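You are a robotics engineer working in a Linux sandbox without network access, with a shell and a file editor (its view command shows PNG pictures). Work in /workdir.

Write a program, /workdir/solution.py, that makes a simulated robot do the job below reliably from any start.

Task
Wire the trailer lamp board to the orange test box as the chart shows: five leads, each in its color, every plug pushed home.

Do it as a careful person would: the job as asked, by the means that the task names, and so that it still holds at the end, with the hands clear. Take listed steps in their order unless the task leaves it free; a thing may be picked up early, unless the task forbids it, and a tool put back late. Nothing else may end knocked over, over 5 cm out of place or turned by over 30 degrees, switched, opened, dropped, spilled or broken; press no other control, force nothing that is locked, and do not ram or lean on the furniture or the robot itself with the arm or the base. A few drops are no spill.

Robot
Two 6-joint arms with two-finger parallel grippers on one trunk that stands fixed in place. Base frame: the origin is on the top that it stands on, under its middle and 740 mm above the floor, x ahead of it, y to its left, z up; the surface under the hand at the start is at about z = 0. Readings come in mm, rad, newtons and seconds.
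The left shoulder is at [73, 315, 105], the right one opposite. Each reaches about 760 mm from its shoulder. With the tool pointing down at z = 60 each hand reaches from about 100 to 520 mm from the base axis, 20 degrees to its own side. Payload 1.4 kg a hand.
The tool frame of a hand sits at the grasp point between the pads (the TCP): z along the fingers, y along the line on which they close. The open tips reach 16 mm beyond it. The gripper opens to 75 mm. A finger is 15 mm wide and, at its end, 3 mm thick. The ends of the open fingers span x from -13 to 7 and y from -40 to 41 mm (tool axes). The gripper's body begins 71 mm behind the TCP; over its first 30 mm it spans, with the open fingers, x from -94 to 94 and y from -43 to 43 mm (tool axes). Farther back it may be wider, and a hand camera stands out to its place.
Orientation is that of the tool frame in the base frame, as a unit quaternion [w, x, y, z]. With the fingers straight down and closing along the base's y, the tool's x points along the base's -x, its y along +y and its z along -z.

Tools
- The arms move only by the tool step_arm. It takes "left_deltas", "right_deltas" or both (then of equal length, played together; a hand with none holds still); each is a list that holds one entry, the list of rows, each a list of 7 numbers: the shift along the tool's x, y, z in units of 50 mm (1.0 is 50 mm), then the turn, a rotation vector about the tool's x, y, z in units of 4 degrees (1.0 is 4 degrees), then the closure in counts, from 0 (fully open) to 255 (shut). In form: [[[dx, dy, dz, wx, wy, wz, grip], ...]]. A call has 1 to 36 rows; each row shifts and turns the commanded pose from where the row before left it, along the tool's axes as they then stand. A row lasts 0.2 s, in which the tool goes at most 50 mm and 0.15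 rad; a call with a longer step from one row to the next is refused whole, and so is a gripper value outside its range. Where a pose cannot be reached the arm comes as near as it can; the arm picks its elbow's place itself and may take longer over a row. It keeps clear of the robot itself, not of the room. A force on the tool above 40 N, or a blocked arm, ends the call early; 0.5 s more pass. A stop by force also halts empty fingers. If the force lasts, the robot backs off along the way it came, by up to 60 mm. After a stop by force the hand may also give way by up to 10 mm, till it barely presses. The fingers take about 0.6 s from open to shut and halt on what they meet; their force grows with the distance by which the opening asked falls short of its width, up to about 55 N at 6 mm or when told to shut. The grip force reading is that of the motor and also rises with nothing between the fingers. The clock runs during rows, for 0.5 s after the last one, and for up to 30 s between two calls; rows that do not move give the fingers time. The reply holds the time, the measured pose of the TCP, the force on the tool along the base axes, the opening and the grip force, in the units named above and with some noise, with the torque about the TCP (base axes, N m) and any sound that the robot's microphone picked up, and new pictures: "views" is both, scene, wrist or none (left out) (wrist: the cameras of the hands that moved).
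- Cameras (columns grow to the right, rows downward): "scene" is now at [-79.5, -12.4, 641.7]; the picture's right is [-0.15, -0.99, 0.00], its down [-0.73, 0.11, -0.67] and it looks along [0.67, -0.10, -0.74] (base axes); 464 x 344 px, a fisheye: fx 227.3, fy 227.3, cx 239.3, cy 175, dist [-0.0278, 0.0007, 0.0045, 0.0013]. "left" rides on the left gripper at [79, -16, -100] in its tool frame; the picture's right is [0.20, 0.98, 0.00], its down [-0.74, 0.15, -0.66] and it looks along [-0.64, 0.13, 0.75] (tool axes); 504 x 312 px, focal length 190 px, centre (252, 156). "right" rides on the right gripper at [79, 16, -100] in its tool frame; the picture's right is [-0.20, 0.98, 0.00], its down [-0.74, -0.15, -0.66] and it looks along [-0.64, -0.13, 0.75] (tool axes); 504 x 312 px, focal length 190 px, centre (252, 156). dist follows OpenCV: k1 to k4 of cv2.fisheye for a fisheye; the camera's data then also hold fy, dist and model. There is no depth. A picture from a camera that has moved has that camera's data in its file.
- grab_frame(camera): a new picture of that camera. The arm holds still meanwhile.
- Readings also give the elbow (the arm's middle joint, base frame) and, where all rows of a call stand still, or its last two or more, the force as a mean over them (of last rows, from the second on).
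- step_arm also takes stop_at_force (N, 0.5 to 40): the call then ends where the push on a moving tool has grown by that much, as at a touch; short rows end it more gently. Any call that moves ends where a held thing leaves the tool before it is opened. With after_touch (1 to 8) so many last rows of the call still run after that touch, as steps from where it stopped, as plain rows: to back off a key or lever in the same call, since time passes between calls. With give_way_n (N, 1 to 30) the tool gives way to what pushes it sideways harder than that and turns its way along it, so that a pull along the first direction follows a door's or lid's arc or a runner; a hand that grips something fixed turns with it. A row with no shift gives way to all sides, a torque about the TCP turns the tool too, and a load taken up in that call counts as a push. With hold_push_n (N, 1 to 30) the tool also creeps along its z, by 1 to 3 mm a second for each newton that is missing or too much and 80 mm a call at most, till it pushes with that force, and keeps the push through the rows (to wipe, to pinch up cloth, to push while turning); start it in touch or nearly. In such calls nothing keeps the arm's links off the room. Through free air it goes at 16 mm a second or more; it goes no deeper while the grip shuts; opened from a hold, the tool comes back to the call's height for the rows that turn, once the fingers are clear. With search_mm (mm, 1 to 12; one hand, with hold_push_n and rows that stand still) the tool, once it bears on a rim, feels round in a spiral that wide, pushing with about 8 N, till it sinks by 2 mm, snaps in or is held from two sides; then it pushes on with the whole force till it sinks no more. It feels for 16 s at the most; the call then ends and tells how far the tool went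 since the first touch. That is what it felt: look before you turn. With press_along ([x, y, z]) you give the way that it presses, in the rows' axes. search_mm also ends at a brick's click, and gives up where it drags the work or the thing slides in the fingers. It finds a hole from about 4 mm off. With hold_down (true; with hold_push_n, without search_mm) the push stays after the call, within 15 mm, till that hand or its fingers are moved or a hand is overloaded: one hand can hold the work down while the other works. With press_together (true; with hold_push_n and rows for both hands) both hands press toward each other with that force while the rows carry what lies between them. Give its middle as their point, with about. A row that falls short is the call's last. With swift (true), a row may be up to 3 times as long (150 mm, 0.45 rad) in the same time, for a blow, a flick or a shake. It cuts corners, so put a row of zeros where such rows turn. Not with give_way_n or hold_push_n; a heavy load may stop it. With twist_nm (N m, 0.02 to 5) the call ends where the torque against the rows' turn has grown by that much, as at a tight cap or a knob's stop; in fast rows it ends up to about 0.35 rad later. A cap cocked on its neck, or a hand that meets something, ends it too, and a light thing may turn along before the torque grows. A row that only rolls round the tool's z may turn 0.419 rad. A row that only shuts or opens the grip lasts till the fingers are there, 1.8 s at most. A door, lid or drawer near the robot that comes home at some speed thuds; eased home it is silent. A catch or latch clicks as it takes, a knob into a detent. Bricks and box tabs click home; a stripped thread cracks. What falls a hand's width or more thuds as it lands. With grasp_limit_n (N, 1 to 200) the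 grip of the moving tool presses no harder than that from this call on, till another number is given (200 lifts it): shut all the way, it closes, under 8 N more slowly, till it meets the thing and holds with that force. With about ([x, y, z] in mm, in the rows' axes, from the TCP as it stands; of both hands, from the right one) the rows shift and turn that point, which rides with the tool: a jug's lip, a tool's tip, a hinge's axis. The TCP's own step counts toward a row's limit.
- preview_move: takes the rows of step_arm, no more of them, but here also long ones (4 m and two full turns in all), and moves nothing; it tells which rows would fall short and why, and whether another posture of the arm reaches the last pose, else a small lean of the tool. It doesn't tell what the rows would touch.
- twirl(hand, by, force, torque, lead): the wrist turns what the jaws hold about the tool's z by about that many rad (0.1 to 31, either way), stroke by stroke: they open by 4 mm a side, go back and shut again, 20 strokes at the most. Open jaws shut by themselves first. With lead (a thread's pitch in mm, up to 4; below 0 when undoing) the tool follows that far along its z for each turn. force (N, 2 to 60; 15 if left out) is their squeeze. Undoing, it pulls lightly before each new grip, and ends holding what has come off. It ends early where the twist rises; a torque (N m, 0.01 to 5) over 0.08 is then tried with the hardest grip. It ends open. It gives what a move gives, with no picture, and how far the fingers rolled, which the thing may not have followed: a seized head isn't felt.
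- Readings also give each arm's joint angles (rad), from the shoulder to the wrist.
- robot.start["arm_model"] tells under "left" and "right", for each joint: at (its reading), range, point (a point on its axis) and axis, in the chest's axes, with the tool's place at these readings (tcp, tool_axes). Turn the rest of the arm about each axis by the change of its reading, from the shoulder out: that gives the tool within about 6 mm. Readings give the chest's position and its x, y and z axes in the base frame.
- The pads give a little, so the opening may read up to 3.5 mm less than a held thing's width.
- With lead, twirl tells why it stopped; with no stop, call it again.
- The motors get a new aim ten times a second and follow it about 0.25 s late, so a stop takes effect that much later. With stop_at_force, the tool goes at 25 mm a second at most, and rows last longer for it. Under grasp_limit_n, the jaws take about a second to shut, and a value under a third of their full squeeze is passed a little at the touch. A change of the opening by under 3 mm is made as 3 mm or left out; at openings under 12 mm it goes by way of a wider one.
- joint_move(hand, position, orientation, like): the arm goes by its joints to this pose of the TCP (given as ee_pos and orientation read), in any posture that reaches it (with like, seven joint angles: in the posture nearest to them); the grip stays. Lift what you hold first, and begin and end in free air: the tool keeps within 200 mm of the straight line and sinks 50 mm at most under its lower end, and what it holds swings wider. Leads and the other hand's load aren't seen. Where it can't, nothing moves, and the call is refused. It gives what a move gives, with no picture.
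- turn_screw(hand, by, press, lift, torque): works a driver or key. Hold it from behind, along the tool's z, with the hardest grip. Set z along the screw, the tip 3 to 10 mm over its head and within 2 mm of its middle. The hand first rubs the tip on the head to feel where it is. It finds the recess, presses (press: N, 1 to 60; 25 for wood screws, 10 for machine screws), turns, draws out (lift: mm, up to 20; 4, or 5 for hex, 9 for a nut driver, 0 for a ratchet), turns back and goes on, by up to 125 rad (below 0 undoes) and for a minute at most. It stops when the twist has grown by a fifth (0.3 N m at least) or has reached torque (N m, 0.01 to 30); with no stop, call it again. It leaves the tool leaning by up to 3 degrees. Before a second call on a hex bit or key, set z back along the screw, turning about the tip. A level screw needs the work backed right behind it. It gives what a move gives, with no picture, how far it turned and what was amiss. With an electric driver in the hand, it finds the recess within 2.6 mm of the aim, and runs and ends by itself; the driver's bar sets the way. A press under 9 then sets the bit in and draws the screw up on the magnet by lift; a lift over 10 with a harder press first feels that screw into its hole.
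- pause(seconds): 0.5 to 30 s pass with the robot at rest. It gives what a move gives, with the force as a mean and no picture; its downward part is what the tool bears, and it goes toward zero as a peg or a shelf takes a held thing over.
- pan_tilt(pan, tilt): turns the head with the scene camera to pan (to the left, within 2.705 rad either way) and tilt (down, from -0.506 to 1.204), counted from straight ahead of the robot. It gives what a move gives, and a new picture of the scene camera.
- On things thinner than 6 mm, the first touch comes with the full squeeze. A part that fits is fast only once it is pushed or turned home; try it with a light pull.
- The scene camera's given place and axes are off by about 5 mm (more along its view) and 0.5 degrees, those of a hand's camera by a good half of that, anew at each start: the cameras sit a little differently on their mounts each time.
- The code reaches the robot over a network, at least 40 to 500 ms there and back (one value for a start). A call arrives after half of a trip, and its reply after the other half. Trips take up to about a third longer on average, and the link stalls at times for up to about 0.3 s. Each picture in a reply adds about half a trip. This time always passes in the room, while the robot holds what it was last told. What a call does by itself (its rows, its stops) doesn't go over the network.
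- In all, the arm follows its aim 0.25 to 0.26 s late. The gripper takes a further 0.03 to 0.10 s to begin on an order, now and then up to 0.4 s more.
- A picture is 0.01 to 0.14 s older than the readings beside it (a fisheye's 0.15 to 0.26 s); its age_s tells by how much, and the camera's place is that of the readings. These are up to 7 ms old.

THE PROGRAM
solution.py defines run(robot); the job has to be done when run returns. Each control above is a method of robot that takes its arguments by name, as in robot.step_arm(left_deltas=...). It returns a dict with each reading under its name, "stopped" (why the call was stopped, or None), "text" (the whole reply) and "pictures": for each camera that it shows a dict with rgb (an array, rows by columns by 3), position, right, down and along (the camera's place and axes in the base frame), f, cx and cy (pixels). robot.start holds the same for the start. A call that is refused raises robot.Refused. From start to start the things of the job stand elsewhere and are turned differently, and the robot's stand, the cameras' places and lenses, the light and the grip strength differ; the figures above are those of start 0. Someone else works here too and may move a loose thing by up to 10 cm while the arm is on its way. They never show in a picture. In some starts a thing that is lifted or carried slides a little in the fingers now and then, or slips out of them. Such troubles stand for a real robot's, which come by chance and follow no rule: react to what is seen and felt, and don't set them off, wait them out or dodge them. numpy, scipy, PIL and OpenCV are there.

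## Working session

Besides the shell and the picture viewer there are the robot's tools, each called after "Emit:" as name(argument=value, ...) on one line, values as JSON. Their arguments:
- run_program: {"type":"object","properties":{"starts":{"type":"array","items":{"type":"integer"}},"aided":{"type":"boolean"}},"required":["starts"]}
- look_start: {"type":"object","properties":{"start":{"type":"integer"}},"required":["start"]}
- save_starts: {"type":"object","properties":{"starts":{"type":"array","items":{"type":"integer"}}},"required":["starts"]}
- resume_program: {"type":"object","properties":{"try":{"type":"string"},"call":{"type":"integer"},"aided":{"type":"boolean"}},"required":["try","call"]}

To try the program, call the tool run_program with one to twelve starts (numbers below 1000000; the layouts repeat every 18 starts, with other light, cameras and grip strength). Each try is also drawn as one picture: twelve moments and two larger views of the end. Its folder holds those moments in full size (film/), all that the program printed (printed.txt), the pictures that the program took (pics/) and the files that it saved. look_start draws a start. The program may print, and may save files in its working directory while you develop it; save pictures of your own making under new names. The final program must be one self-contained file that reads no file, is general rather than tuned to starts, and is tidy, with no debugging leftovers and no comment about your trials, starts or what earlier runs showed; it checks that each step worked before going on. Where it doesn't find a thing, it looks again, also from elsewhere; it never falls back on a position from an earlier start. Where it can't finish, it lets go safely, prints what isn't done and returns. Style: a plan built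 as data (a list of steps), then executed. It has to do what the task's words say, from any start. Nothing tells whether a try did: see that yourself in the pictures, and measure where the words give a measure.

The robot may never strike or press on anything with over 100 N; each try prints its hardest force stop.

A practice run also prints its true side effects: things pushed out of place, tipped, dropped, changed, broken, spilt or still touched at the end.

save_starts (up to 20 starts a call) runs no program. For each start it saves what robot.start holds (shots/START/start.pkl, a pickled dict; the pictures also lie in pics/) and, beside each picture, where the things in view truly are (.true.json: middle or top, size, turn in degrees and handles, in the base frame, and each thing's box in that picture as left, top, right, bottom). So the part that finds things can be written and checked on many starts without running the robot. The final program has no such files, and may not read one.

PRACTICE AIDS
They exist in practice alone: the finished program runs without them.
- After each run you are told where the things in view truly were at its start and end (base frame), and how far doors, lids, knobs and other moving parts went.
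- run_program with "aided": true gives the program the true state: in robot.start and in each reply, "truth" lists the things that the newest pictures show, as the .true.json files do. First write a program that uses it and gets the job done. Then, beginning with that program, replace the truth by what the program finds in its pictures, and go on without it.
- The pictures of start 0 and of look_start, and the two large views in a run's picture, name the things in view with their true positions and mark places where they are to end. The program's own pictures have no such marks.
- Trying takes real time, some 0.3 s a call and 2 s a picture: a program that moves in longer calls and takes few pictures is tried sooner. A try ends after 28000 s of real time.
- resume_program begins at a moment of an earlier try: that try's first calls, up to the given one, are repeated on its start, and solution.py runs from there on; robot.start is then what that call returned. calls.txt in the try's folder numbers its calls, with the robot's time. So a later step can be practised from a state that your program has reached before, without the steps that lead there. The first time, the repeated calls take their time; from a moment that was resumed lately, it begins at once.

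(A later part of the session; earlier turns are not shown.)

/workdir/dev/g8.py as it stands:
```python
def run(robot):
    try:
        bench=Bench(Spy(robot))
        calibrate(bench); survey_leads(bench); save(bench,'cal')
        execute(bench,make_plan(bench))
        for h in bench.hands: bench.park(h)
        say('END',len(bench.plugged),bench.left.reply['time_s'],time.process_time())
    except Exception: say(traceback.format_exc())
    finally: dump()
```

```bash
cd /workdir && ls && cat mk.sh && wc -l src/*.py dev/hdr.py dev/g8.py && cat src/a_kin.py src/b_pic.py
```

```text
__pycache__
dev
mk.sh
pics
runs
shots
solution.py
src
start0
truth.py
#!/bin/sh
cd /workdir; cat src/*.py dev/hdr.py "$@" > solution.py; python -m py_compile solution.py
  140 src/a_kin.py
   88 src/b_pic.py
  139 src/c_plug.py
  154 src/d_hand.py
  262 src/e_bench.py
  139 src/f_grasp.py
  294 src/g_work.py
   29 src/h_run.py
   40 dev/hdr.py
    9 dev/g8.py
 1294 total
from contextlib import suppress
from itertools import permutations, product

import cv2
import numpy as np
from scipy.optimize import least_squares, linear_sum_assignment
from scipy.spatial.transform import Rotation

rad, inv = np.radians, np.linalg.inv
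UP = np.array([0.0, 0.0, 1.0])
RANDOM = np.random.default_rng(0)


class Trouble(Exception):
    """A step did not work out."""


# ---------------------------------------------------------------- geometry

def unit(v):
    v = np.asarray(v, float)
    return v / size(v)[..., None]


def pose(position=(0, 0, 0), turn=(0, 0, 0)):
    """A 4x4 pose, or a stack of them, from positions and rotation vectors."""
    position, turn = np.broadcast_arrays(np.asarray(position, float), np.asarray(turn, float))
    T = np.zeros(position.shape[:-1] + (4, 4))
    T[..., :3, :3] = Rotation.from_rotvec(turn.reshape(-1, 3).copy()).as_matrix().reshape(position.shape + (3,))
    T[..., :3, 3] = position
    T[..., 3, 3] = 1
    return T


def about(axis, angle):
    """A turn about the x (0), y (1) or z (2) axis."""
    return pose(turn=np.multiply.outer(angle, np.eye(3)[axis]))


def frame(position, x, y, z):
    return pose(position, Rotation.from_matrix(np.stack([x, y, z], -1)).as_rotvec())


def turn_of(T):
    return Rotation.from_matrix(T[..., :3, :3]).as_rotvec()


def apply(T, points):
    """Points given in the frame T, in the frame that T is given in."""
    points = np.asarray(points, float)
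    moved = np.atleast_2d(points) @ np.swapaxes(T[..., :3, :3], -1, -2) + T[..., None, :3, 3]
    return moved if points.ndim > 1 else moved[..., 0, :]


def size(v):
    return np.linalg.norm(v, axis=-1)


def short(value, need):
    return np.maximum(need - value, 0)


def raised(T, height):
    return pose([0, 0, height]) @ T


def backed(T, distance):
    return T @ pose([0, 0, -distance])


def box_distance(points, low, high):
    beyond = np.maximum(np.asarray(low) - points, points - np.asarray(high))
    return size(np.maximum(beyond, 0)) + np.minimum(beyond.max(-1), 0)


def maximise(score, guess, spread, rounds=10, count=300):
    """Cross-entropy search; score takes a stack of candidates."""
    best, mean, shape = np.array(guess, float), np.array(guess, float), np.diag(np.square(spread))
    for _ in range(rounds):
        tries = np.vstack([best, RANDOM.multivariate_normal(mean, shape, count)])
        scores = score(tries)
        elite = tries[np.argsort(-scores)[:count // 10]]
        best, shape, mean = elite[0], 0.15 * shape + np.cov(elite.T), elite.mean(0)
    return best, scores.max()


class Chain:
    """Closed-form kinematics of one arm: a yaw, three pitches, a wrist yaw and a roll."""

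    JOINTS = [0, 1, 3, 4, 5, 6]

    def __init__(self, start, side):
        model, chest = start["arm_model"][side], np.array(start["chest position"])
        self.at = np.array(model["at"])[self.JOINTS]
        self.limits = np.array(model["range"])[self.JOINTS]
        self.points = np.array(model["point"])[self.JOINTS] + chest
        self.axes = unit(np.array(model["axis"])[self.JOINTS])
        self.rest = frame(model["tcp"] + chest, *model["tool_axes"])
        self.base = self.points[0] * [1, 1, 0]
        wrist = self.points[5] + self.axes[5] * ((self.points[4] - self.points[5]) @ self.axes[5])
        self.wrist = apply(inv(self.rest), wrist)
        outward = np.cross(self.axes[1], UP)
        plane = (np.vstack([self.points[1:4], wrist]) - self.base) @ np.array([UP, outward]).T @ [1, 1j]
        self.shoulder, self.links = plane[0], np.abs(np.diff(plane))
        angles = self._angles(self.rest)[0]
        self.sense = np.sign(np.diag(self._angles(self.forward(self.at + 0.01 * np.eye(6)))[0] - angles))
        self.zero = self.at - self.sense * angles

    def shifts(self, q):
        """How each link has moved from its place in the arm model."""
        T, links = np.eye(4), []
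        for angle, point, axis in zip(np.moveaxis(q - self.at, -1, 0), self.points, self.axes):
            T = T @ pose(point, np.multiply.outer(angle, axis)) @ pose(-point)
            links.append(T)
        return links

    def forward(self, q):
        return self.shifts(q)[-1] @ self.rest

    def _angles(self, T):
        wrist = apply(T, self.wrist) - self.base
        heading = np.arctan2(wrist[..., 1], wrist[..., 0])
        local = about(2, -heading) @ T
        pitch = np.pi - np.arctan2(local[..., 0, 2], -local[..., 2, 2])
        local = about(1, np.pi - pitch) @ local
        swing = np.arcsin(np.clip(local[..., 1, 2], -1, 1))
        roll = np.arctan2(-local[..., 0, 1], -local[..., 0, 0])
        upper, fore, hand = self.links
        span = wrist[..., 2] + 1j * np.hypot(wrist[..., 0], wrist[..., 1]) - self.shoulder - hand * np.exp(1j * pitch)
        cosine = (np.abs(span) ** 2 - upper ** 2 - fore ** 2) / (2 * upper * fore)
        elbow = np.arccos(np.clip(cosine, -1, 1))
        lift = np.angle(span / (upper + fore * np.exp(1j * elbow)))
        return np.stack([-heading, lift, elbow, pitch - lift - elbow, swing, roll], -1), np.abs(cosine) < 1

    def inverse(self, T, offsets):
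        """Joint readings for a tool pose, and their least distance from a limit (below 0: out of reach)."""
        angles, reached = self._angles(T)
        q = self.zero + self.sense * angles - offsets
        room = np.minimum(q - self.limits[:, 0], self.limits[:, 1] - q).min(-1)
        return q, np.where(reached, np.minimum(room, angles[..., 2] - 0.2), -1.0)

# ---------------------------------------------------------------- pictures

class Picture:
    """A hand camera's picture, with the joint readings and the camera's pose."""

    def __init__(self, data, camera, q=None):
        self.rgb, self.camera, self.q = data["rgb"], camera, q
        self.f, self.centre = data["f"], np.array([data["cx"], data["cy"]])

    def project(self, points, camera=None):
        local = apply(inv(self.camera if camera is None else camera), points)
        return local[..., :2] / np.maximum(local[..., 2:], 1) * self.f + self.centre

    def on_level(self, pixels, height):
        """Where the lines of sight through these pixels meet a level plane."""
        rays = np.insert((pixels - self.centre) / self.f, 2, 1, -1) @ self.camera[:3, :3].T
        eye = self.camera[:3, 3]
        return eye + rays * (height - eye[2]) / np.minimum(rays[..., 2:], -1e-3)

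    def holds(self, pixels, margin=2):
        return np.all((pixels > margin) & (pixels < 2 * self.centre - margin), -1)


def sample(image, pixels):
    """The image's values at an array of places, given as rows by columns by two."""
    return cv2.remap(image.astype(np.float32, copy=False), (pixels - 0.5).astype(np.float32), None, cv2.INTER_CUBIC,
                     borderMode=cv2.BORDER_REPLICATE)


def level_grid(height, low, high, step):
    x, y = np.meshgrid(np.arange(low[0], high[0], step), np.arange(low[1], high[1], step), indexing="ij")
    return np.stack([x, y, np.full(x.shape, height)], -1).astype(float)


def find_rings(picture, height, low, high):
    """Centres of the white rings round empty sockets, on a level plane between two corners."""
    step, half = 0.75, 15
    grid = level_grid(height, low, high, step)
    pixels = picture.project(grid)
    grey = sample(picture.rgb.min(2), pixels)
    radius = step * np.hypot(*np.mgrid[-half:half + 1, -half:half + 1])
    ring = cv2.GaussianBlur(((radius > 2.2) & (radius < 7.6)).astype(np.float32), (0, 0), 1.3)
    match = np.pad(cv2.matchTemplate(grey, ring, cv2.TM_CCOEFF_NORMED), half)
    contrast = cv2.filter2D(grey, -1, (ring - ring.mean()) / ring.var() / ring.size)
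    peaks = (match == cv2.dilate(match, np.ones((15, 15)))) & (match > 0.78) & (contrast > 50) & picture.holds(pixels, 10)
    rings = []
    for i, j in np.argwhere(peaks):
        lines = np.array([match[i - 1:i + 2, j], match[i, j - 1:j + 2]])
        rings.append(grid[i, j] + step * np.r_[(lines @ [1, 0, -1]) / (lines @ [2, -4, 2]), 0])
    return np.reshape(rings, (-1, 3))


def fit_ring(picture, centre):
    """A ring's centre near a guess and at its height, by the outer edge alone, and the share of that edge that shows."""
    angles = rad(np.arange(0, 360, 10))
    rim, grey = np.c_[np.cos(angles), np.sin(angles), 0 * angles], picture.rgb.min(2).astype(np.float32)

    def edge(shifts):
        inner, outer = [sample(grey, picture.project(centre + shifts[:, None] * [1, 1, 0] + radius * rim)) for radius in (6.6, 8.5)]
        return inner - outer

    shift, _ = maximise(lambda shifts: np.sqrt(np.maximum(edge(shifts), 0)).mean(1), np.zeros(3), [3, 3, 1], rounds=9)
    return centre + shift * [1, 1, 0], np.mean(edge(shift[None]) > 30)


FINGER_OUTLINE = np.array([[7.3, 6.0, -5.7], [6.1, 2.7, 14.8], [6.1, 0.3, 15.1], [-5.7, 0.0, 15.3], [-18.7, 0.0, -0.7]])


def place_by_fingers(pictures, mount, opening):
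    """The camera's pose on the hand, from the dark outline that the open fingers have in all pictures."""
    grey = np.percentile([p.rgb.max(2) for p in pictures], 75, axis=0).astype(np.float32)
    steps = np.linspace(0, 4, 41)
    outline = np.stack([np.interp(steps, range(5), column) for column in FINGER_OUTLINE.T], -1) + [0, opening / 2, 0]

    def contrast(shifts):
        total = -size(shifts) ** 2 / 50
        for side in (1, -1):
            pixels = pictures[0].project(outline * [1, side, 1], pose(shifts) @ mount)
            outward = side * unit(np.gradient(pixels, axis=1))[..., ::-1] * [-1, 1]
            total = total + np.mean([sample(grey, pixels + reach * outward) - sample(grey, pixels - reach * outward)
                                     for reach in (0.6, 1.5)], (0, 2))
        return total

    shift, score = maximise(contrast, np.zeros(3), [4, 4, 4], rounds=12, count=500)
    if score < 40:
        raise Trouble("the fingers don't stand out in the pictures")
    return pose(shift) @ mount
```

```bash
cd /workdir && cat src/c_plug.py src/d_hand.py
```

```text
# ---------------------------------------------------------------- plugs
# A plug's frame lies in the middle of the sleeve's front face, with z along the pin.

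SLEEVE, RADIUS, PIN = 28.0, 6.5, 14.0

# Log ratios red/green and blue/green against the bare table's, how far each may be off, the least brightness,
# and how sharply such a plug stands out from the table.
COLOURS = {
    "white": ((-0.19, 0.23), (0.09, 0.13), 110, 1.8),
    "brown": ((0.26, -0.02), (0.15, 0.20), 45, 0.85),
    "yellow": ((-0.02, -1.00), (0.14, 0.60), 70, 1.4),
    "green": ((-0.90, -0.30), (0.50, 0.40), 35, 1.15),
    "blue": ((-0.65, 0.88), (0.45, 0.45), 45, 1.3),
}


def chroma(rgb):
    logs = np.log(np.asarray(rgb, np.float32) + 4)
    return logs[..., [0, 2]] - logs[..., [1]]


def likeness(rgb, colour, table):
    """How much each pixel looks like a lead of this colour, from 0 to 1."""
    centre, spread, least, _ = COLOURS[colour]
    smooth = cv2.GaussianBlur(rgb.astype(np.float32), (0, 0), 0.6)
    off = size((chroma(smooth) - table - centre) / spread)
    return (np.clip((smooth.max(2) - least) / 30 + 0.5, 0, 1) / (1 + off ** 4)).astype(np.float32)


def plug_edges():
    """Places on a plug's outline (along, across, toward the eye), their outward ways, weights and kinds."""
    edges = []
    for side in (1, -1):
        edges += [(along, side * RADIUS, 0, 0, side, 1.0, 0) for along in np.linspace(-25, -1.5, 10)]
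        edges += [(along, side * radius, 0, 0, side, 0.5, 0) for along, radius in ((-32, 3.3), (-35, 2.9))]
        edges += [(0, side * RADIUS * np.sin(a), RADIUS * np.cos(a), 1, 0, 1.0, 1) for a in (0.3, 0.55, 0.8, 1.05)]
        edges += [(-SLEEVE, side * 6.2 * np.sin(a), 6.2 * np.cos(a), -1, 0, 1.0, 2) for a in (0.85, 1.1)]
        edges += [(along, side * 1.9, 0, 0, side, 0.8, 3) for along in (4, 6.5, 9, 11.5)]
    edges.append((PIN, 0, 0, 1, 0, 2.5, 3))
    return np.array(edges)


EDGES = plug_edges()


class PlugSight:
    """Scores poses of a plug of one colour against a picture."""

    def __init__(self, picture, colour, table):
        self.picture, self.contrast = picture, COLOURS[colour][3]
        rgb = picture.rgb.astype(np.float32)
        self.like = likeness(rgb, colour, table)
        metal = np.clip((rgb[..., 2] - 0.85 * np.exp(table[1] - table[0]) * rgb[..., 0] - 15) / 30, 0, 1)
        self.rgb, self.kinds = rgb, np.dstack([self.like, cv2.GaussianBlur(metal.astype(np.float32), (0, 0), 0.6)])

    def score(self, plugs, blur=1.0):
        along, across, toward, out_along, out_across, weight, kind = EDGES.T
        local = inv(self.picture.camera) @ plugs
        front, axis = local[:, None, :3, 3], local[:, None, :3, 2]
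        side = unit(np.cross(axis, front))
        facing = np.sign(-(axis * front).sum(-1))
        toward = toward * np.where(kind == 2, facing, 1)
        points = front + along[:, None] * axis + across[:, None] * side + toward[..., None] * np.cross(axis, side)
        outward = out_along[:, None] * axis + out_across[:, None] * side
        pixels = self.picture.project(points, np.eye(4))
        way = self.picture.project(points + outward, np.eye(4)) - pixels
        scale = size(way)[..., None] + 1e-6
        way = blur * way / scale
        step = size(sample(self.rgb, pixels + 0.8 * way) - sample(self.rgb, pixels - 0.8 * way))
        depth = np.where(kind[:, None] == 3, np.minimum(1.5 * scale / blur, 2.0), np.minimum(3.5 * scale / blur, 2.0))
        inner, outer = sample(self.kinds, pixels - depth * way), sample(self.kinds, pixels + 2.0 * way)
        inner, outer = [np.where(kind == 3, values[..., 1], values[..., 0]) for values in (inner, outer)]
        belongs = inner * (1 - np.where(kind == 1, 0.3, 0.9) * outer) * self.picture.holds(pixels)
        return (belongs * (0.3 + np.log1p(step / 20)) / 1.5) @ weight / weight.sum() / self.contrast

    def patch(self, plugs, along, across):
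        """The likeness on a grid that lies along each plug and faces the camera."""
        local = inv(self.picture.camera) @ plugs
        front, axis = local[:, None, :3, 3], local[:, None, :3, 2]
        grid = np.array(list(product(along, across)))
        pixels = self.picture.project(front + grid[:, :1] * axis + grid[:, 1:] * unit(np.cross(axis, front)), np.eye(4))
        return (sample(self.like, pixels) * self.picture.holds(pixels)).reshape(-1, len(along), len(across))

    def credit(self, plugs):
        """How much each looks like a whole plug: solid, wider than its tail, with a cord behind it and none in front."""
        solid = self.patch(plugs, np.linspace(-24, -7, 6), (-3.5, 0, 3.5)).mean((1, 2))
        beside = self.patch(plugs, np.linspace(-36, 6, 8), (-11, 11)).mean((1, 2))
        cord = self.patch(plugs, (-34, -39, -44, -49), np.linspace(-6, 6, 7)).max(2).mean(1)
        ahead = self.patch(plugs, (19, 22, 25, 28), np.linspace(-5, 5, 7)).max(2).mean(1)
        return np.clip(solid, 0, 1) ** 2 * (1 - beside) * (0.6 + 0.4 * cord) * (1 - 0.5 * ahead)

    def lying(self, height=RADIUS):
        """All plugs that lie level at a height, each with its score, the best first."""
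        picture = self.picture
        thick = cv2.distanceTransform((self.like > 0.4).astype(np.uint8), cv2.DIST_L2, 5)
        rows, columns = np.nonzero((thick == cv2.dilate(thick, np.ones((5, 5)))) & (thick > 1.9))
        points = picture.on_level(np.c_[columns, rows] + 0.5, height)
        radii = thick[rows, columns] * apply(inv(picture.camera), points)[:, 2] / picture.f
        heading, slide, shift = np.reshape(np.meshgrid(rad(np.arange(0, 360, 8)), np.arange(4, 25, 3), (-2, 0, 2)), (3, -1))
        ways = about(2, heading) @ about(1, np.pi / 2) @ pose(np.c_[0 * slide, shift, slide])
        found, tried, kept = [], [], []
        for point in points[(radii > 3.3) & (radii < 13) & (size(points - picture.camera[:3, 3]) < 380)]:
            if any(size(point - other) < 9 for other in tried):
                continue
            tried.append(point)
            starts = pose(point) @ ways
            scores = self.score(starts, 2.0) * self.credit(starts)
            if scores.max() > 0.17:
                plug, score = fit_plug([self], starts[scores.argmax()], (0, 2, 3, 0.12, 0, 0), pull=0.002)
                found.append((score * self.credit(plug[None])[0], plug))
        for score, plug in sorted(found, key=lambda item: -item[0]):
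            if score > 0.27 and not any(overlap(plug, other) for _, other in kept):
                kept.append((score, plug))
        return kept


def fit_plug(sights, guess, spread, pull=0.01):
    """The plug's pose that suits some pictures best; spread: shifts along and turns about the guess's x, y and z."""
    def poses(x):
        return guess @ pose(x[:, :3] * spread[:3], x[:, 3:] * spread[3:])

    def score(x, blur):
        return np.mean([sight.score(poses(x), blur) for sight in sights], 0)

    x = np.zeros(6)
    for blur, width in ((2.0, 1.0), (1.0, 0.25)):
        x, _ = maximise(lambda x: score(x, blur) - pull * size(x) ** 2, x, [width] * 6, rounds=7)
    return poses(x[None])[0], score(x[None], 1.0)[0]


def middle(plug):
    return apply(plug, [0, 0, -SLEEVE / 2])


def overlap(plug, other):
    body = [[0, 0, -6], [0, 0, -14], [0, 0, -22]]
    return size(apply(plug, body)[:, None] - apply(other, body)).min() < 9.5


# ---------------------------------------------------------------- hands

HAND_BALLS = np.array([[1, 0, 8, 10], [-6, 0, -10, 20], [-16, 0, -36, 29], [-8, 24, -76, 24], [-8, -24, -76, 24],
                       [-78, 24, -76, 24], [-78, -24, -76, 24], [-44, 0, -70, 42], [-80, 0, -104, 20],
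                       [-44, 0, -125, 33], [-44, 0, -166, 36], [25, 0, -123, 12], [55, 0, -119, 16], [90, 0, -110, 30]])
BACKLASH = rad([0.12, 0.05, 0.02, 0.03, 0.07, 0.05])
STIFFNESS = np.array([45, 45, 50, 17, 12, 8]) * 1000
JOINT_SETS = np.array(list(product((0, 1), repeat=6)))


class Hand:
    """One arm with its gripper and camera. Poses are true ones: corrected for the joints' offsets and the foot's place."""

    def __init__(self, robot, side):
        self.robot, self.side, self.chain = robot, side, Chain(robot.start, side)
        self.offsets, self.foot, self.grip = np.zeros(6), np.eye(4), 0
        self.heading, self.bias = np.zeros(6), np.zeros((2, 6))
        self.hold = self.table = None
        self.snapped = False
        self.q = self.aim = np.array(robot.start[f"{side}_joint angles"])[Chain.JOINTS]
        self.note(robot.start)
        data = robot.start["pictures"][side]
        self.mount = inv(self.pose) @ frame(data["position"], data["right"], data["down"], data["along"])
        self.relax()

    def note(self, reply):
        self.reply = reply
        self.reading = np.array(reply[f"{self.side}_joint angles"])[Chain.JOINTS]
        self.q = np.clip(self.q, self.reading - BACKLASH, self.reading + BACKLASH)
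        self.opening = reply[f"{self.side}_opening"]
        return reply

    def forward(self, q):
        return self.foot @ self.chain.forward(q + self.offsets)

    @property
    def pose(self):
        return self.forward(self.q)

    def joints(self, T):
        return self.chain.inverse(inv(self.foot) @ T, self.offsets)

    def balls(self, q):
        """Centres and radii of balls that cover the hand and then the arm."""
        links, points = [self.foot @ link for link in self.chain.shifts(q + self.offsets)], self.chain.points
        share = np.linspace(0, 1, 5)[:, None]
        parts = [apply(links[5] @ self.chain.rest, HAND_BALLS[:, :3]), apply(links[3], points[4:5]),
                 apply(links[2], points[3] + share * (points[2] - points[3])),
                 apply(links[1], points[2] + share[1:] * (points[1] - points[2]))]
        return np.concatenate(parts, -2), np.r_[HAND_BALLS[:, 3], 38, [42] * 9]

    def friction(self, q):
        """How far each joint trails its aim, going up and going down."""
        reach = size((apply(self.chain.forward(q), self.chain.wrist) - self.chain.base)[:2])
        return self.bias + [[1], [-1]] * (BACKLASH + rad([0.33, max(0.3, reach / 320 - 0.2), 0.82, 0.9, 0.65, 0.52]))

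    def send(self, rows, **options):
        """Plays rows of shift (mm) and turn (rad); gives the reason if they were cut short."""
        rows = [[*(row[:3] / 50), *(row[3:] / rad(4)), self.grip] for row in np.asarray(rows, float)]
        for first in range(0, len(rows), 36):
            part = np.array(rows[first:first + 36]).tolist()
            reply = self.note(self.robot.step_arm(**{f"{self.side}_deltas": [part]}, **options))
            self.snapped |= "heard: snap" in reply["text"]
            if reply["stopped"] or "out of reach" in reply["text"]:
                self.relax()
                return reply["stopped"] or "out of reach"
        return None

    def relax(self):
        """Sets the arm's aim to where it is."""
        self.aim, self.heading = self.reading, np.zeros(6)
        T = self.chain.forward(self.aim)
        with suppress(self.robot.Refused):
            self.note(self.robot.joint_move(hand=self.side, position=T[:3, 3].tolist(), like=self.reply[f"{self.side}_joint angles"],
                                            orientation=np.roll(Rotation.from_matrix(T[:3, :3]).as_quat(), 1).tolist()))

    def follow(self, path, pace=25, free=True, load=0):
        """Goes through joint angles, leading each joint by its friction; in free air it learns that friction."""
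        aims, last = [self.aim], self.q
        for q in path:
            moving = np.abs(q - last) > rad(0.03)
            self.heading = np.where(moving, np.sign(q - last), self.heading)
            up, down = self.friction(q)
            aim = q + load + (up + down) / 2 + np.where(moving, 0.5, 0.3) * self.heading * (up - down)
            aim = np.clip(aim, *(self.chain.limits + [0.01, -0.01]).T)
            ends = self.chain.forward(np.linspace(aims[-1], aim, 9))
            change = inv(ends[:-1]) @ ends[1:]
            count = 8 * max(size(change[:, :3, 3]).max(), 300 * size(turn_of(change)).max()) / pace
            aims += list(np.linspace(aims[-1], aim, int(count) + 2)[1:])
            last = q
        poses = self.chain.forward(np.array(aims + aims[-1:] * (3 if len(aims) > 5 else 1)))
        change = inv(poses[:-1]) @ poses[1:]
        self.aim = aims[-1]
        if len(path) > 1:
            self.q = path[-2]
        stopped = self.send(np.c_[change[:, :3, 3], turn_of(change)])
        if stopped:
            raise Trouble(f"the {self.side} arm was stopped: {stopped}")
        LOG[-1].update(aim=self.aim, goal=last, side=self.side, q=self.q, pace=pace, free=free)  #dev
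        if free and pace > 12:
            self.bias = 0.5 * self.bias
        elif free:
            used = moving & (self.heading == [[1], [-1]])
            self.bias = np.clip(self.bias + 0.7 * used * (last - self.q), -rad(1), rad(1))

    def press(self, T, force, point=(0, 0, 15), pace=4):
        """Goes to a pose in which a point of the hand bears down with about this force, leading the soft joints to suit."""
        levers = (apply(self.forward(self.q + 1e-3 * np.eye(6)), point) - apply(self.pose, point))[:, 2] / 1e-3
        self.line(T, pace, free=False, load=-force * levers / STIFFNESS)

    def line(self, T, pace=12, free=True, load=0):
        """Goes straight to a pose."""
        start = self.pose
        shift, turn = T[:3, 3] - start[:3, 3], turn_of(inv(start) @ T)
        share = np.linspace(0, 1, int(max(size(shift) / 12, size(turn) / 0.1)) + 2)[1:, None]
        path, room = self.joints(pose(share * shift) @ start @ pose(turn=share * turn))
        if room.min() < 0:
            raise Trouble(f"the {self.side} hand can't reach its goal")
        self.follow(path, pace, free, load)

    def settle(self, T, point=(0, 0, 12), within=1.2):
        """Brings a point of the hand to its place at the pose T, by those joints that do it most exactly."""
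        def miss(q):
            now = self.forward(q)
            return np.concatenate([apply(T, point) - apply(now, point), 25 * turn_of(T @ inv(now))], -1)

        for _ in range(6):
            error = miss(self.q)
            TRACE.append(size(error))  #dev
            if size(error) < within:
                break
            levers = (error - miss(self.q + 1e-3 * np.eye(6))).T / 1e-3
            used = levers * JOINT_SETS[:, None, :]
            across = np.swapaxes(used, 1, 2)
            steps = np.linalg.solve(across @ used + 200 * np.eye(6), across @ error[:, None])[..., 0]
            left = size(steps @ levers.T - error) ** 2 + (used ** 2).sum((1, 2)) * rad(0.12) ** 2
            if left.argmin() == 0:
                break
            self.follow([self.q + steps[left.argmin()]], pace=12)
        say('   settle', np.array(TRACE), ''); TRACE.clear()  #dev

    def open_to(self, width):
        self.grip = round(255 * (1 - width / 75))
        self.send(np.zeros((2, 6)))

    def look(self):
        self.send(np.zeros((1, 6)), views="wrist")
        pictures = self.reply.get("pictures") or self.robot.grab_frame(camera=self.side)["pictures"]
        return Picture(pictures[self.side], self.pose @ self.mount, self.q)

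    def sight(self, colour):
        return PlugSight(self.look(), colour, self.table)
```

```bash
cd /workdir && cat src/e_bench.py src/f_grasp.py
```

```text
# ---------------------------------------------------------------- the bench

# The sockets' labels, with their places along the row (mm to the left).
BOX_SOCKETS = {"GROUND": 100, "TAIL": 50, "LEFT": 0, "RIGHT": -50, "BACKUP": -100}
BOARD_SOCKETS = {"LEFT": 150, "BACKUP": 70, "GROUND": 0, "TAIL": -70, "RIGHT": -150}


class Panel:
    """A row of five sockets. Its frame lies under the middle one, x away from the labels, y along the row."""

    def __init__(self, name, orange, height, labels, solids):
        self.name, self.orange, self.height, self.solids = name, orange, height, solids
        self.labels, self.row = list(labels), np.array([[0, y, height] for y in labels.values()], float)
        self.place = None

    def frame(self, place=None):
        x, y, turn = self.place if place is None else place
        return pose([x, y, 0], [0, 0, turn])

    def sockets(self, place=None):
        return apply(self.frame(place), self.row)

    def rings(self, picture, reach):
        """The empty sockets of this panel that a picture shows within some reach of their expected places."""
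        sockets = self.sockets()
        rings = find_rings(picture, self.height, sockets.min(0) - reach - 12, sockets.max(0) + reach + 12)
        if not len(rings):
            return rings
        around = picture.project(rings[:, None] + [[0, 14, 0], [0, -14, 0], [14, 0, 0]])
        redness = np.median(sample(picture.rgb[..., 0] * 1.0 - picture.rgb[..., 2], around), 1)
        return rings[(redness > 70) == self.orange]

    def whole_row(self, picture):
        """Pixels of all five sockets by their number, known by their spacing; empty if one is missing."""
        rings, length = self.rings(picture, 90), self.row[0, 1] - self.row[-1, 1]
        for first, last in permutations(rings, 2):
            if abs(size(first - last) / length - 1) < 0.15 and first[1] > last[1]:
                gaps = size((first + last) / 2 + (self.row[:, 1:2] * (first - last) / length)[:, None] - rings)
                if gaps.min(1).max() < 0.04 * length:
                    return dict(enumerate(picture.project(rings[gaps.argmin(1)])))
        return {}

    def seen(self, picture, reach=16):
        """Pixels of the sockets that are seen near their expected places, by their number."""
        rings = self.rings(picture, reach)
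        gaps = size(rings[:, None] - self.sockets())
        return {gap.argmin(): pixel for gap, pixel in zip(gaps, picture.project(rings)) if gap.min() < reach}


class Bench:
    """What is known of the two hands and the things between them."""

    def __init__(self, robot):
        self.robot = robot
        self.left, self.right = self.hands = Hand(robot, "left"), Hand(robot, "right")
        self.box = Panel("test box", True, 48.5, BOX_SOCKETS, [([-52, -130, 0], [29, 130, 48])])
        self.board = Panel("lamp board", False, 39.0, BOARD_SOCKETS,
                           [([-39, -210, 0], [77, 210, 39]), ([35, -210, 0], [77, 210, 92]), ([135, -250, 0], [290, 250, 275])])
        self.panels = self.box, self.board
        self.plugged, self.last_seen = {}, {}

    def other(self, hand):
        return self.right if hand is self.left else self.left

    def free_space(self, points):
        return np.minimum(points[..., 2], self.off_panels(points))

    def off_panels(self, points):
        """Distance of points from the head's post, the panels, the chart and the plugs set so far."""
        gaps = [size(points[..., :2] - [-80, 0]) - 55]
        for panel in self.panels:
            if panel.place is not None:
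                local = apply(inv(panel.frame()), points)
                gaps += [box_distance(local, low, high) for low, high in panel.solids]
                gaps += [box_distance(local - panel.row[index], [-7, -7, 0], [7, 7, 45])
                         for owner, index in self.plugged if owner is panel]
        return np.min(gaps, 0)

    def over_cords(self, hand, q):
        """Distance of the arm from the space in which the cords of plugs that are set may stand."""
        centres, radii = hand.balls(q)
        gaps = [box_distance(centres - panel.sockets()[index], [-60, -60, -200], [60, 60, 75]) for panel, index in self.plugged]
        return (np.min(gaps + [centres[..., 2]], 0) - radii).min(-1)

    def clearance(self, hand, q, first=0):
        """Distance of the arm from the things on the bench, leaving out its first balls, and of the hand from its arm."""
        centres, radii = hand.balls(q)
        count = len(HAND_BALLS)
        own = size(centres[..., :count, None, :] - centres[..., None, -4:, :]) - radii[:count, None] - 45
        foot = box_distance(centres[..., :count, :] - hand.chain.base, [-50, -50, 0], [50, 50, 130]) - radii[:count]
        return np.min([(self.free_space(centres) - radii)[..., first:].min(-1), own.min((-1, -2)), foot.min(-1)], 0)

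    def apart(self, hand, q, other_q=None, first=0):
        """Distance between the arms, leaving out the first balls of each against those of the other."""
        other = self.other(hand)
        (centres, radii), (others, _) = hand.balls(q), other.balls(other.q if other_q is None else other_q)
        radii[len(HAND_BALLS):] += 18
        gaps = size(centres[..., :, None, :] - others[..., None, :, :]) - radii[:, None] - radii
        gaps[..., :first, :first] = np.inf
        return gaps.min((-1, -2))

    def travel(self, hand, goal, margin=30, pace=30):
        """Goes to joint angles, straight or by the shortest detour that keeps clear."""
        def shortfall(routes):
            share = np.linspace(0, 1, 12)[:, None]
            q = (routes[:, :-1, None] * (1 - share) + routes[:, 1:, None] * share).reshape(len(routes), -1, 6)
            tips = hand.forward(q)[..., :3, 3]
            gone = np.cumsum(size(np.diff(tips, axis=1, prepend=tips[:, :1])), 1)
            lack = 0
            for room in (self.clearance(hand, q), self.apart(hand, q), self.over_cords(hand, q)):
                need = np.minimum(room[:, :1] + 0.3 * gone, room[:, -1:] + 0.3 * (gone[:, -1:] - gone))
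                lack = lack + np.maximum(np.minimum(need, margin) - room - 2, 0).max(1)
            return 100 * lack + gone[:, -1] + 60 * size(np.diff(q, axis=1)).sum(1), lack

        def routes(vias):
            vias = np.clip(vias.reshape(-1, 2, 6), *(hand.chain.limits + [0.08, -0.08]).T)
            return np.concatenate([np.tile(hand.q, (len(vias), 1, 1)), vias, np.tile(goal, (len(vias), 1, 1))], 1)

        vias = np.linspace(hand.q, goal, 4)[1:3].ravel()
        if shortfall(routes(vias))[1][0] > 0:
            vias, _ = maximise(lambda tries: -shortfall(routes(tries))[0], vias, [0.25] * 12, rounds=7, count=150)
        if shortfall(routes(vias))[1][0] > margin / 2:
            raise Trouble(f"the {hand.side} arm finds no free way")
        hand.follow(routes(vias)[0, 1:], pace)

    def park(self, hand):
        side = np.sign(hand.chain.base[1])
        rest = hand.joints(leaning(hand.chain.base + [170, side * 150, 190], side * rad(42), rad(25)))[0]
        if size(rest - hand.q) > 0.1:
            self.travel(hand, rest, pace=40)


def leaning(position, heading, lean, roll=0.0):
    """Fingers down, but leaning toward a heading; with no roll the camera is on the low side."""
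    return pose(position) @ about(2, heading) @ about(1, np.pi - lean) @ about(2, roll)


def in_clear_view(hand, T, points):
    """Whether the camera of a hand at the pose T has these points in its picture and beyond its own fingers."""
    x, y, z = np.moveaxis(apply(inv(T @ hand.mount), points), -1, 0)
    return (np.abs(x) < 1.15 * z) & (y > -0.68 * z) & (y < 0.45 * np.abs(x) - 0.32 * z) & (y < 0.5 * z)


# ---------------------------------------------------------------- finding the panels and the arms' errors

def head_view(bench, pan=0.0, tilt=1.0):
    """The head camera's picture, and the point on a level plane that each pixel shows."""
    bench.robot.pan_tilt(pan=pan, tilt=tilt)
    bench.robot.pause(seconds=0.5)
    data = bench.robot.grab_frame(camera="scene")["pictures"]["scene"]
    camera = frame(data["position"], data["right"], data["down"], data["along"])
    lens = np.array([[data["f"], 0, data["cx"]], [0, data.get("fy", data["f"]), data["cy"]], [0, 0, 1]])

    def project(points):
        local = apply(inv(camera), points.reshape(-1, 3))
        pixels = cv2.fisheye.distortPoints((local[:, :2] / np.maximum(local[:, 2:], 1))[None], lens, np.array(data["dist"]))
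        return pixels.reshape(points.shape[:-1] + (2,))

    return data["rgb"], project


def spot_box(bench):
    """Rough place of the orange box, from the head camera."""
    for pan in (0.2, -0.3, 0.7):
        rgb, project = head_view(bench, pan)
        grid = level_grid(bench.box.height, (40, -400), (560, 650), 2)
        hue, saturation, value = cv2.split(cv2.cvtColor(sample(rgb, project(grid)), cv2.COLOR_RGB2HSV))
        orange = ((hue > 12) & (hue < 44) & (saturation > 0.67) & (value > 90)).astype(np.uint8)
        outlines, _ = cv2.findContours(cv2.morphologyEx(orange, cv2.MORPH_CLOSE, np.ones((5, 5))), cv2.RETR_EXTERNAL, cv2.CHAIN_APPROX_NONE)
        for outline in outlines:
            corners = cv2.boxPoints(cv2.minAreaRect(outline))[:, ::-1] * 2 + grid[0, 0, :2]
            short, long = sorted(np.diff(corners[:3], axis=0), key=size)
            if 230 < size(long) < 300 and 65 < size(short) < 130:
                turn = np.arctan(-long[0] / long[1])
                return np.r_[corners.mean(0) + (size(short) / 2 - 29) * np.array([np.cos(turn), np.sin(turn)]), turn]
    raise Trouble("the orange test box is not in sight")


def survey_poses(bench, hand, count):
    """Well spread joint angles from which a hand's camera sees both rows of sockets."""
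    sockets = np.vstack([panel.sockets() for panel in bench.panels])
    position = sockets.mean(0) * [1, 1, 0] + RANDOM.uniform([-200, -300, 120], [80, 300, 220], (30000, 3))
    outward = np.arctan2(*(position - hand.chain.base).T[1::-1])
    heading, lean, roll = RANDOM.uniform([-0.9, 0.1, -1.9], [0.9, 1.1, 1.9], (30000, 3)).T
    T = leaning(position, outward + heading, lean, roll)
    q, room = hand.joints(T)
    sight = (T @ hand.mount)[:, None, :3, 3] - sockets
    seen = in_clear_view(hand, T, sockets) & (sight[..., 2] / size(sight) ** 2 > 1 / 480)
    worth = seen.sum(1) + 3 * seen.reshape(-1, 2, 5).all(2).sum(1)
    good = np.flatnonzero((room > 0.15) & (worth > 3))
    good = good[(bench.clearance(hand, q[good]) > 45) & (bench.apart(hand, q[good]) > 60)]
    chosen = [good[np.argmax(worth[good] - size(sight[good]).max(1) / 1000)]]
    while len(chosen) < count:
        novelty = size((q[good, None] - q[chosen]) * [2, 1.5, 1.5, 1, 1, 0.6]).min(1)
        chosen.append(good[np.argmax(novelty * worth[good])])
    route = [chosen.pop(0)]
    while chosen:
        route.append(chosen.pop(np.argmin(size(q[chosen] - q[route[-1]]))))
    return q[route]


def adjust(bench, views):
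    """Fits both arms' errors and the panels' places to the rings seen; each view has a little play of its own."""
    spread = np.r_[0.012, 0.012, 0.012, 0.06, 0.06, 0.06, 12, 6, 3, 0.012, 0.012, 0.004, 0.004, 0.004]
    mounts = [hand.mount for hand in bench.hands]

    def misses(x):
        arms, places, plays = x[:28].reshape(2, 14), x[28:34].reshape(2, 3), x[34:].reshape(-1, 6)
        bench.box.place, bench.board.place = places
        sockets = {panel: panel.sockets() for panel in bench.panels}
        result = [(arms / spread).ravel(), plays.ravel() / 0.0015]
        for hand, mount, arm in zip(bench.hands, mounts, arms):
            hand.offsets = arm[:6]
            hand.foot = pose(hand.chain.base + arm[6:9], [*arm[9:11], 0]) @ pose(-hand.chain.base)
            hand.mount = pose([7, 0, 16], arm[11:]) @ pose([-7, 0, -16]) @ mount
            own = [n for n, view in enumerate(views) if view[0] is hand]
            for n, camera in zip(own, hand.forward([views[n][1].q for n in own] + plays[own]) @ hand.mount):
                _, picture, rows = views[n]
                picture.camera = camera
                result += [(picture.project(sockets[panel][list(row)]) - list(row.values())).ravel() / 0.12
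                           for panel, row in rows.items() if row]
        return np.concatenate(result)

    x = np.r_[np.zeros(28), bench.box.place, bench.board.place, np.zeros(6 * len(views))]
    for loss in ("linear", "soft_l1"):
        x = least_squares(misses, x, x_scale="jac", loss=loss, f_scale=2, max_nfev=6).x
    say(np.round(x[:28].reshape(2, 14) * np.r_[[57.3] * 6, 1, 1, 1, [57.3] * 5], 1).tolist(), 'play', np.degrees(x[34:].std()).round(2))  #dev
    return np.abs(misses(x))


def table_colour(bench, pictures):
    """The chroma of the bare table round the box."""
    points = apply(bench.box.frame(), level_grid(0, (-200, -400), (100, 400), 10).reshape(-1, 3))
    points = points[(points[:, 0] < bench.box.place[0] - 80) | (np.abs(points[:, 1] - bench.box.place[1]) > 250)]
    colours = np.vstack([sample(p.rgb, p.project(points)[None])[0, p.holds(p.project(points))] for p in pictures])
    return np.median(chroma(colours[colours.max(1) > 90]), 0)


def calibrate(bench):
    for hand in bench.hands:
        hand.line(pose([0, 0, 70]) @ leaning(hand.pose[:3, 3], np.arctan2(*(hand.pose[:3, 3] - hand.chain.base)[1::-1]), rad(28)), pace=30)
        bench.park(hand)
    bench.box.place = spot_box(bench)
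    bench.board.place = bench.box.place + np.r_[115 * bench.box.frame()[:2, 0], 0]
    views = []
    for hand in bench.hands:
        pictures = []
        for q in survey_poses(bench, hand, 10):
            bench.travel(hand, q, margin=50, pace=40)
            pictures.append(hand.look())
            views.append((hand, pictures[-1], {panel: panel.whole_row(pictures[-1]) for panel in bench.panels}))
        hand.mount = place_by_fingers(pictures, hand.mount, hand.opening)
        bench.park(hand)
    adjust(bench, views)
    views = [(hand, picture, {panel: panel.seen(picture) for panel in bench.panels}) for hand, picture, _ in views]
    misses = adjust(bench, views)
    for hand in bench.hands:
        hand.table = table_colour(bench, [picture for owner, picture, _ in views if owner is hand])
    say('rings', [sum(map(len, rows.values())) for h, p, rows in views], 'miss', misses.mean().round(2), misses.max().round(1), 'box', bench.box.place * [1, 1, 57.3], 'board', bench.board.place * [1, 1, 57.3], 'table', [(h.table * 100).round() for h in bench.hands])  #dev
    STORE['views'] = [(h.side, p, {k.name: r for k, r in rows.items()}) for h, p, rows in views]  #dev


# ---------------------------------------------------------------- ways to hold a plug
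# A hold is the plug's pose in the tool frame; its angle is that of the pin, from the fingers' way toward the camera.

def finger_span(z):
    """Where a finger begins and ends along the tool's x."""
    return np.interp(z, [-38, 15.3], [-50, -5.7]), np.interp(z, [-68, -5.7, 15.3], [12, 7.3, 6.1])


def finger_rim():
    z = np.linspace(-30, 15.3, 90)
    back, front = finger_span(z)
    x = np.r_[back, np.linspace(back[-1], front[-1], 24), front]
    return np.c_[x, 0 * x, np.r_[z, [15.3] * 24, z]]


def hand_shape(opening):
    """Centres and radii of balls that follow the fingers closely, and then the rest of the hand."""
    z = 14.5 - np.cumsum([0, 3, 3.5, 4, 4.5, 5, 6, 7, 8, 9, 10, 11])
    radius = np.interp(z, [-68, -40, -20, 0, 16], [9, 7.5, 4.5, 2.5, 1.5])
    back, front = finger_span(z)
    balls = [np.c_[x, side * (opening / 2 + radius), z, radius]
             for side in (1, -1) for x in np.linspace(back + radius, front - radius, 5)]
    balls = np.vstack(balls + [HAND_BALLS[3:]])
    return balls[:, :3], balls[:, 3]


def hold_across(angle, by_pin, depth=6.0):
    """A hold across the pin or the sleeve, the fingertips reaching so deep past the axis, and the length that is held."""
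    turn, way = about(1, angle), -np.sign(np.sin(angle))
    across, _, along = apply(inv(turn), finger_rim()).T
    axis = (way * across).max() - depth
    crossing = along[np.abs(way * across - axis) < 0.6]
    if by_pin:
        front = along[np.abs(way * across - axis) < RADIUS].min() - 2.5
        return turn @ pose([way * axis, 0, front]), front + PIN - crossing.min()
    return turn @ pose([way * axis, 0, crossing.max() + 11]), min(np.ptp(crossing), SLEEVE - 11)


def hold_behind(angle):
    return pose([-1, 0, 8]) @ about(1, angle) @ pose([0, 0, 15])


def angle_of(hold):
    return np.arctan2(hold[0, 2], hold[2, 2])


def plan_pick(bench, hand, plug, by_pin):
    """The cost and hand pose of the best way to take a lying plug."""
    level = pose(plug[:3, 3]) @ about(2, np.arctan2(plug[1, 2], plug[0, 2])) @ about(1, np.pi / 2)
    tilt, ways = rad(np.arange(-24, 25, 4)), []
    balls, radii = hand_shape(24)
    for angle in rad(np.r_[55:135:5, -55:-135:-5]):
        hold, length = hold_across(angle, by_pin)
        T = level @ about(2, tilt + np.pi * (angle > 0)) @ inv(hold)
        (q, room), (_, room_above) = hand.joints(T), hand.joints(raised(T, 45))
        fingers = (bench.off_panels(apply(raised(T, 4), balls)) - radii).min(1)
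        cost = (100 * short(np.minimum(room, room_above), 0.1) + short(bench.clearance(hand, q, 3), 8) + 3 * short(fingers, 3)
                + 2 * short(length, 10) + (tilt / rad(8)) ** 2 + (np.cos(angle) / 0.5) ** 2)
        ways.append((cost.min(), T[cost.argmin()]))
    return min(ways, key=lambda way: way[0])


def clutter(bench, eyes, points):
    """How far the lines of sight through some points are from ending on bare table."""
    rays = unit(points - eyes)
    lengths = (points[:, 2:] - [0, 45, 90]) / np.maximum(-rays[:, 2:], 0.2)
    behind = points[:, None] + lengths[..., None] * rays[:, None]
    bases = np.min([size(behind[..., :2] - hand.chain.base[:2]) for hand in bench.hands], 0)
    return 20 * short(-rays[:, 2], 0.7) + 0.05 * short(np.minimum(bench.off_panels(behind), bases - 70).min(1), 45)


def plan_meeting(bench, giver, holds, place, openings):
    """The giver's pose and the taker's hold and roll round the plug, for passing it on near a place."""
    taker = bench.other(giver)
    rolls = rad(np.arange(0, 361, 10))
    (own, own_radii), (other, other_radii) = hand_shape(openings[0]), hand_shape(openings[1])
    slack = np.where(own_radii > 10, 8, 0)[:, None] + np.where(other_radii > 10, 8, 0)

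    def roll_costs(hold):
        links = giver.hold @ about(2, rolls) @ inv(hold)
        gaps = np.min([(size(own[:, None] - apply(backed(links, distance), other)[:, None]) - own_radii[:, None] - other_radii - slack).min((1, 2))
                       for distance in (0, 15, 40)], 0)
        sleeve = apply(giver.hold, [0, 0, -18])
        rays = unit(sleeve - (backed(links, 14) @ taker.mount)[:, :3, 3])
        in_sight = (size(np.cross(own - sleeve, rays[:, None])) - own_radii).min(1)
        return 2 * short(gaps, 7) + 0.15 * short(in_sight, 12)

    def poses(x):
        return leaning(x[:, :3], *x[:, 3:6].T)

    def worth(x, hold, costs):
        given = poses(x)
        plug = given @ giver.hold
        taken = plug @ about(2, x[:, 6]) @ inv(hold)
        (q, room), (taker_q, taker_room) = giver.joints(given), taker.joints(taken)
        room = np.min([room, taker_room, giver.joints(backed(given, 45))[1], taker.joints(backed(taken, 55))[1]], 0)
        cost = (100 * short(room, 0.2) + np.interp(x[:, 6] % (2 * np.pi), rolls, costs)
                + (size((plug[:, :3, 3] - place) / [70, 70, 40])) ** 2 + 2 * taken[:, 2, 1] ** 2
                + clutter(bench, (taken @ taker.mount)[:, :3, 3], plug[:, :3, 3]) + 0.3 * size((q - giver.q)[:, 3:]) ** 2)
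        best = np.argsort(cost)[:400]
        q, taker_q, total = q[best], taker_q[best], np.full(len(x), 1e4)
        total[best] = (cost[best] + 0.3 * short(bench.clearance(giver, q), 50) + 0.3 * short(bench.clearance(taker, taker_q), 50)
                       + short(bench.apart(taker, taker_q, q, first=len(HAND_BALLS)), 25))
        return -total

    ways = []
    outward = np.arctan2(*(place - giver.chain.base)[1::-1])
    for hold in holds:
        costs = roll_costs(hold)
        x = np.r_[place, outward, 0, 0, 0] + RANDOM.uniform([-90, -60, -30, -2.2, 0, -3.2, 0], [60, 60, 30, 2.2, 1.8, 3.2, 6.3], (30000, 7))
        for guess in x[np.argsort(-worth(x, hold, costs))[:3]]:
            best, score = maximise(lambda x: worth(x, hold, costs), guess, [25, 25, 15, 0.15, 0.15, 0.15, 0.15], rounds=6)
            ways.append((-score, poses(best[None])[0], hold, best[6]))
    cost, given, hold, roll = min(ways, key=lambda way: way[0])
    plug = given @ giver.hold; taken = plug @ about(2, roll) @ inv(hold)  #dev
    say('   meet', round(np.degrees(angle_of(hold))), 'cost', round(cost, 1), np.round([w[0] for w in ways], 1), plug[:3, 3].round(), 'roll', np.degrees(roll).round(), 'pin', plug[:3, 2], 'giver', given[:3, 2], 'taker', taken[:3, 2], 'y', taken[:3, 1], 'ray', unit(plug[:3, 3] - (taken @ taker.mount)[:3, 3]))  #dev
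    return given, hold, roll


def upright(position, turn=0.0):
    """A plug with its pin down."""
    return pose(position) @ about(2, turn) @ about(1, np.pi)


def plan_insertion(bench, hand, hold, socket):
    """The turn about the vertical with which a held plug is best set in a socket, and how high above it can be reached."""
    turns, heights = rad(np.arange(-180, 180, 5)), np.arange(0, 121, 20)
    T = upright(socket, turns) @ inv(hold)
    q, room = hand.joints(np.array([raised(T, height) for height in heights]))
    room = np.minimum.accumulate(room)
    sight_lines = socket + np.linspace(0.2, 0.8, 7)[:, None, None] * ((raised(T, PIN) @ hand.mount)[:, :3, 3] - socket)
    outward = np.arctan2(*(socket - hand.chain.base)[1::-1])
    cost = (100 * short(room[3], 0.2) + 10 * short(room[-1], 0.1) + 0.5 * short(bench.clearance(hand, q[0], 2), 25)
            + short(bench.off_panels(sight_lines).min(0), 9) - 2 * np.cos(turns - outward))
    best = cost.argmin()
    say('   insertion cost', cost.min().round(1), 'turn', np.degrees(turns[best]).round(), 'outward', np.degrees(outward).round(), heights[max(np.sum(room[:, best] > 0.05) - 1, 0)])  #dev
    return turns[best], heights[max(np.sum(room[:, best] > 0.05) - 1, 0)]
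```

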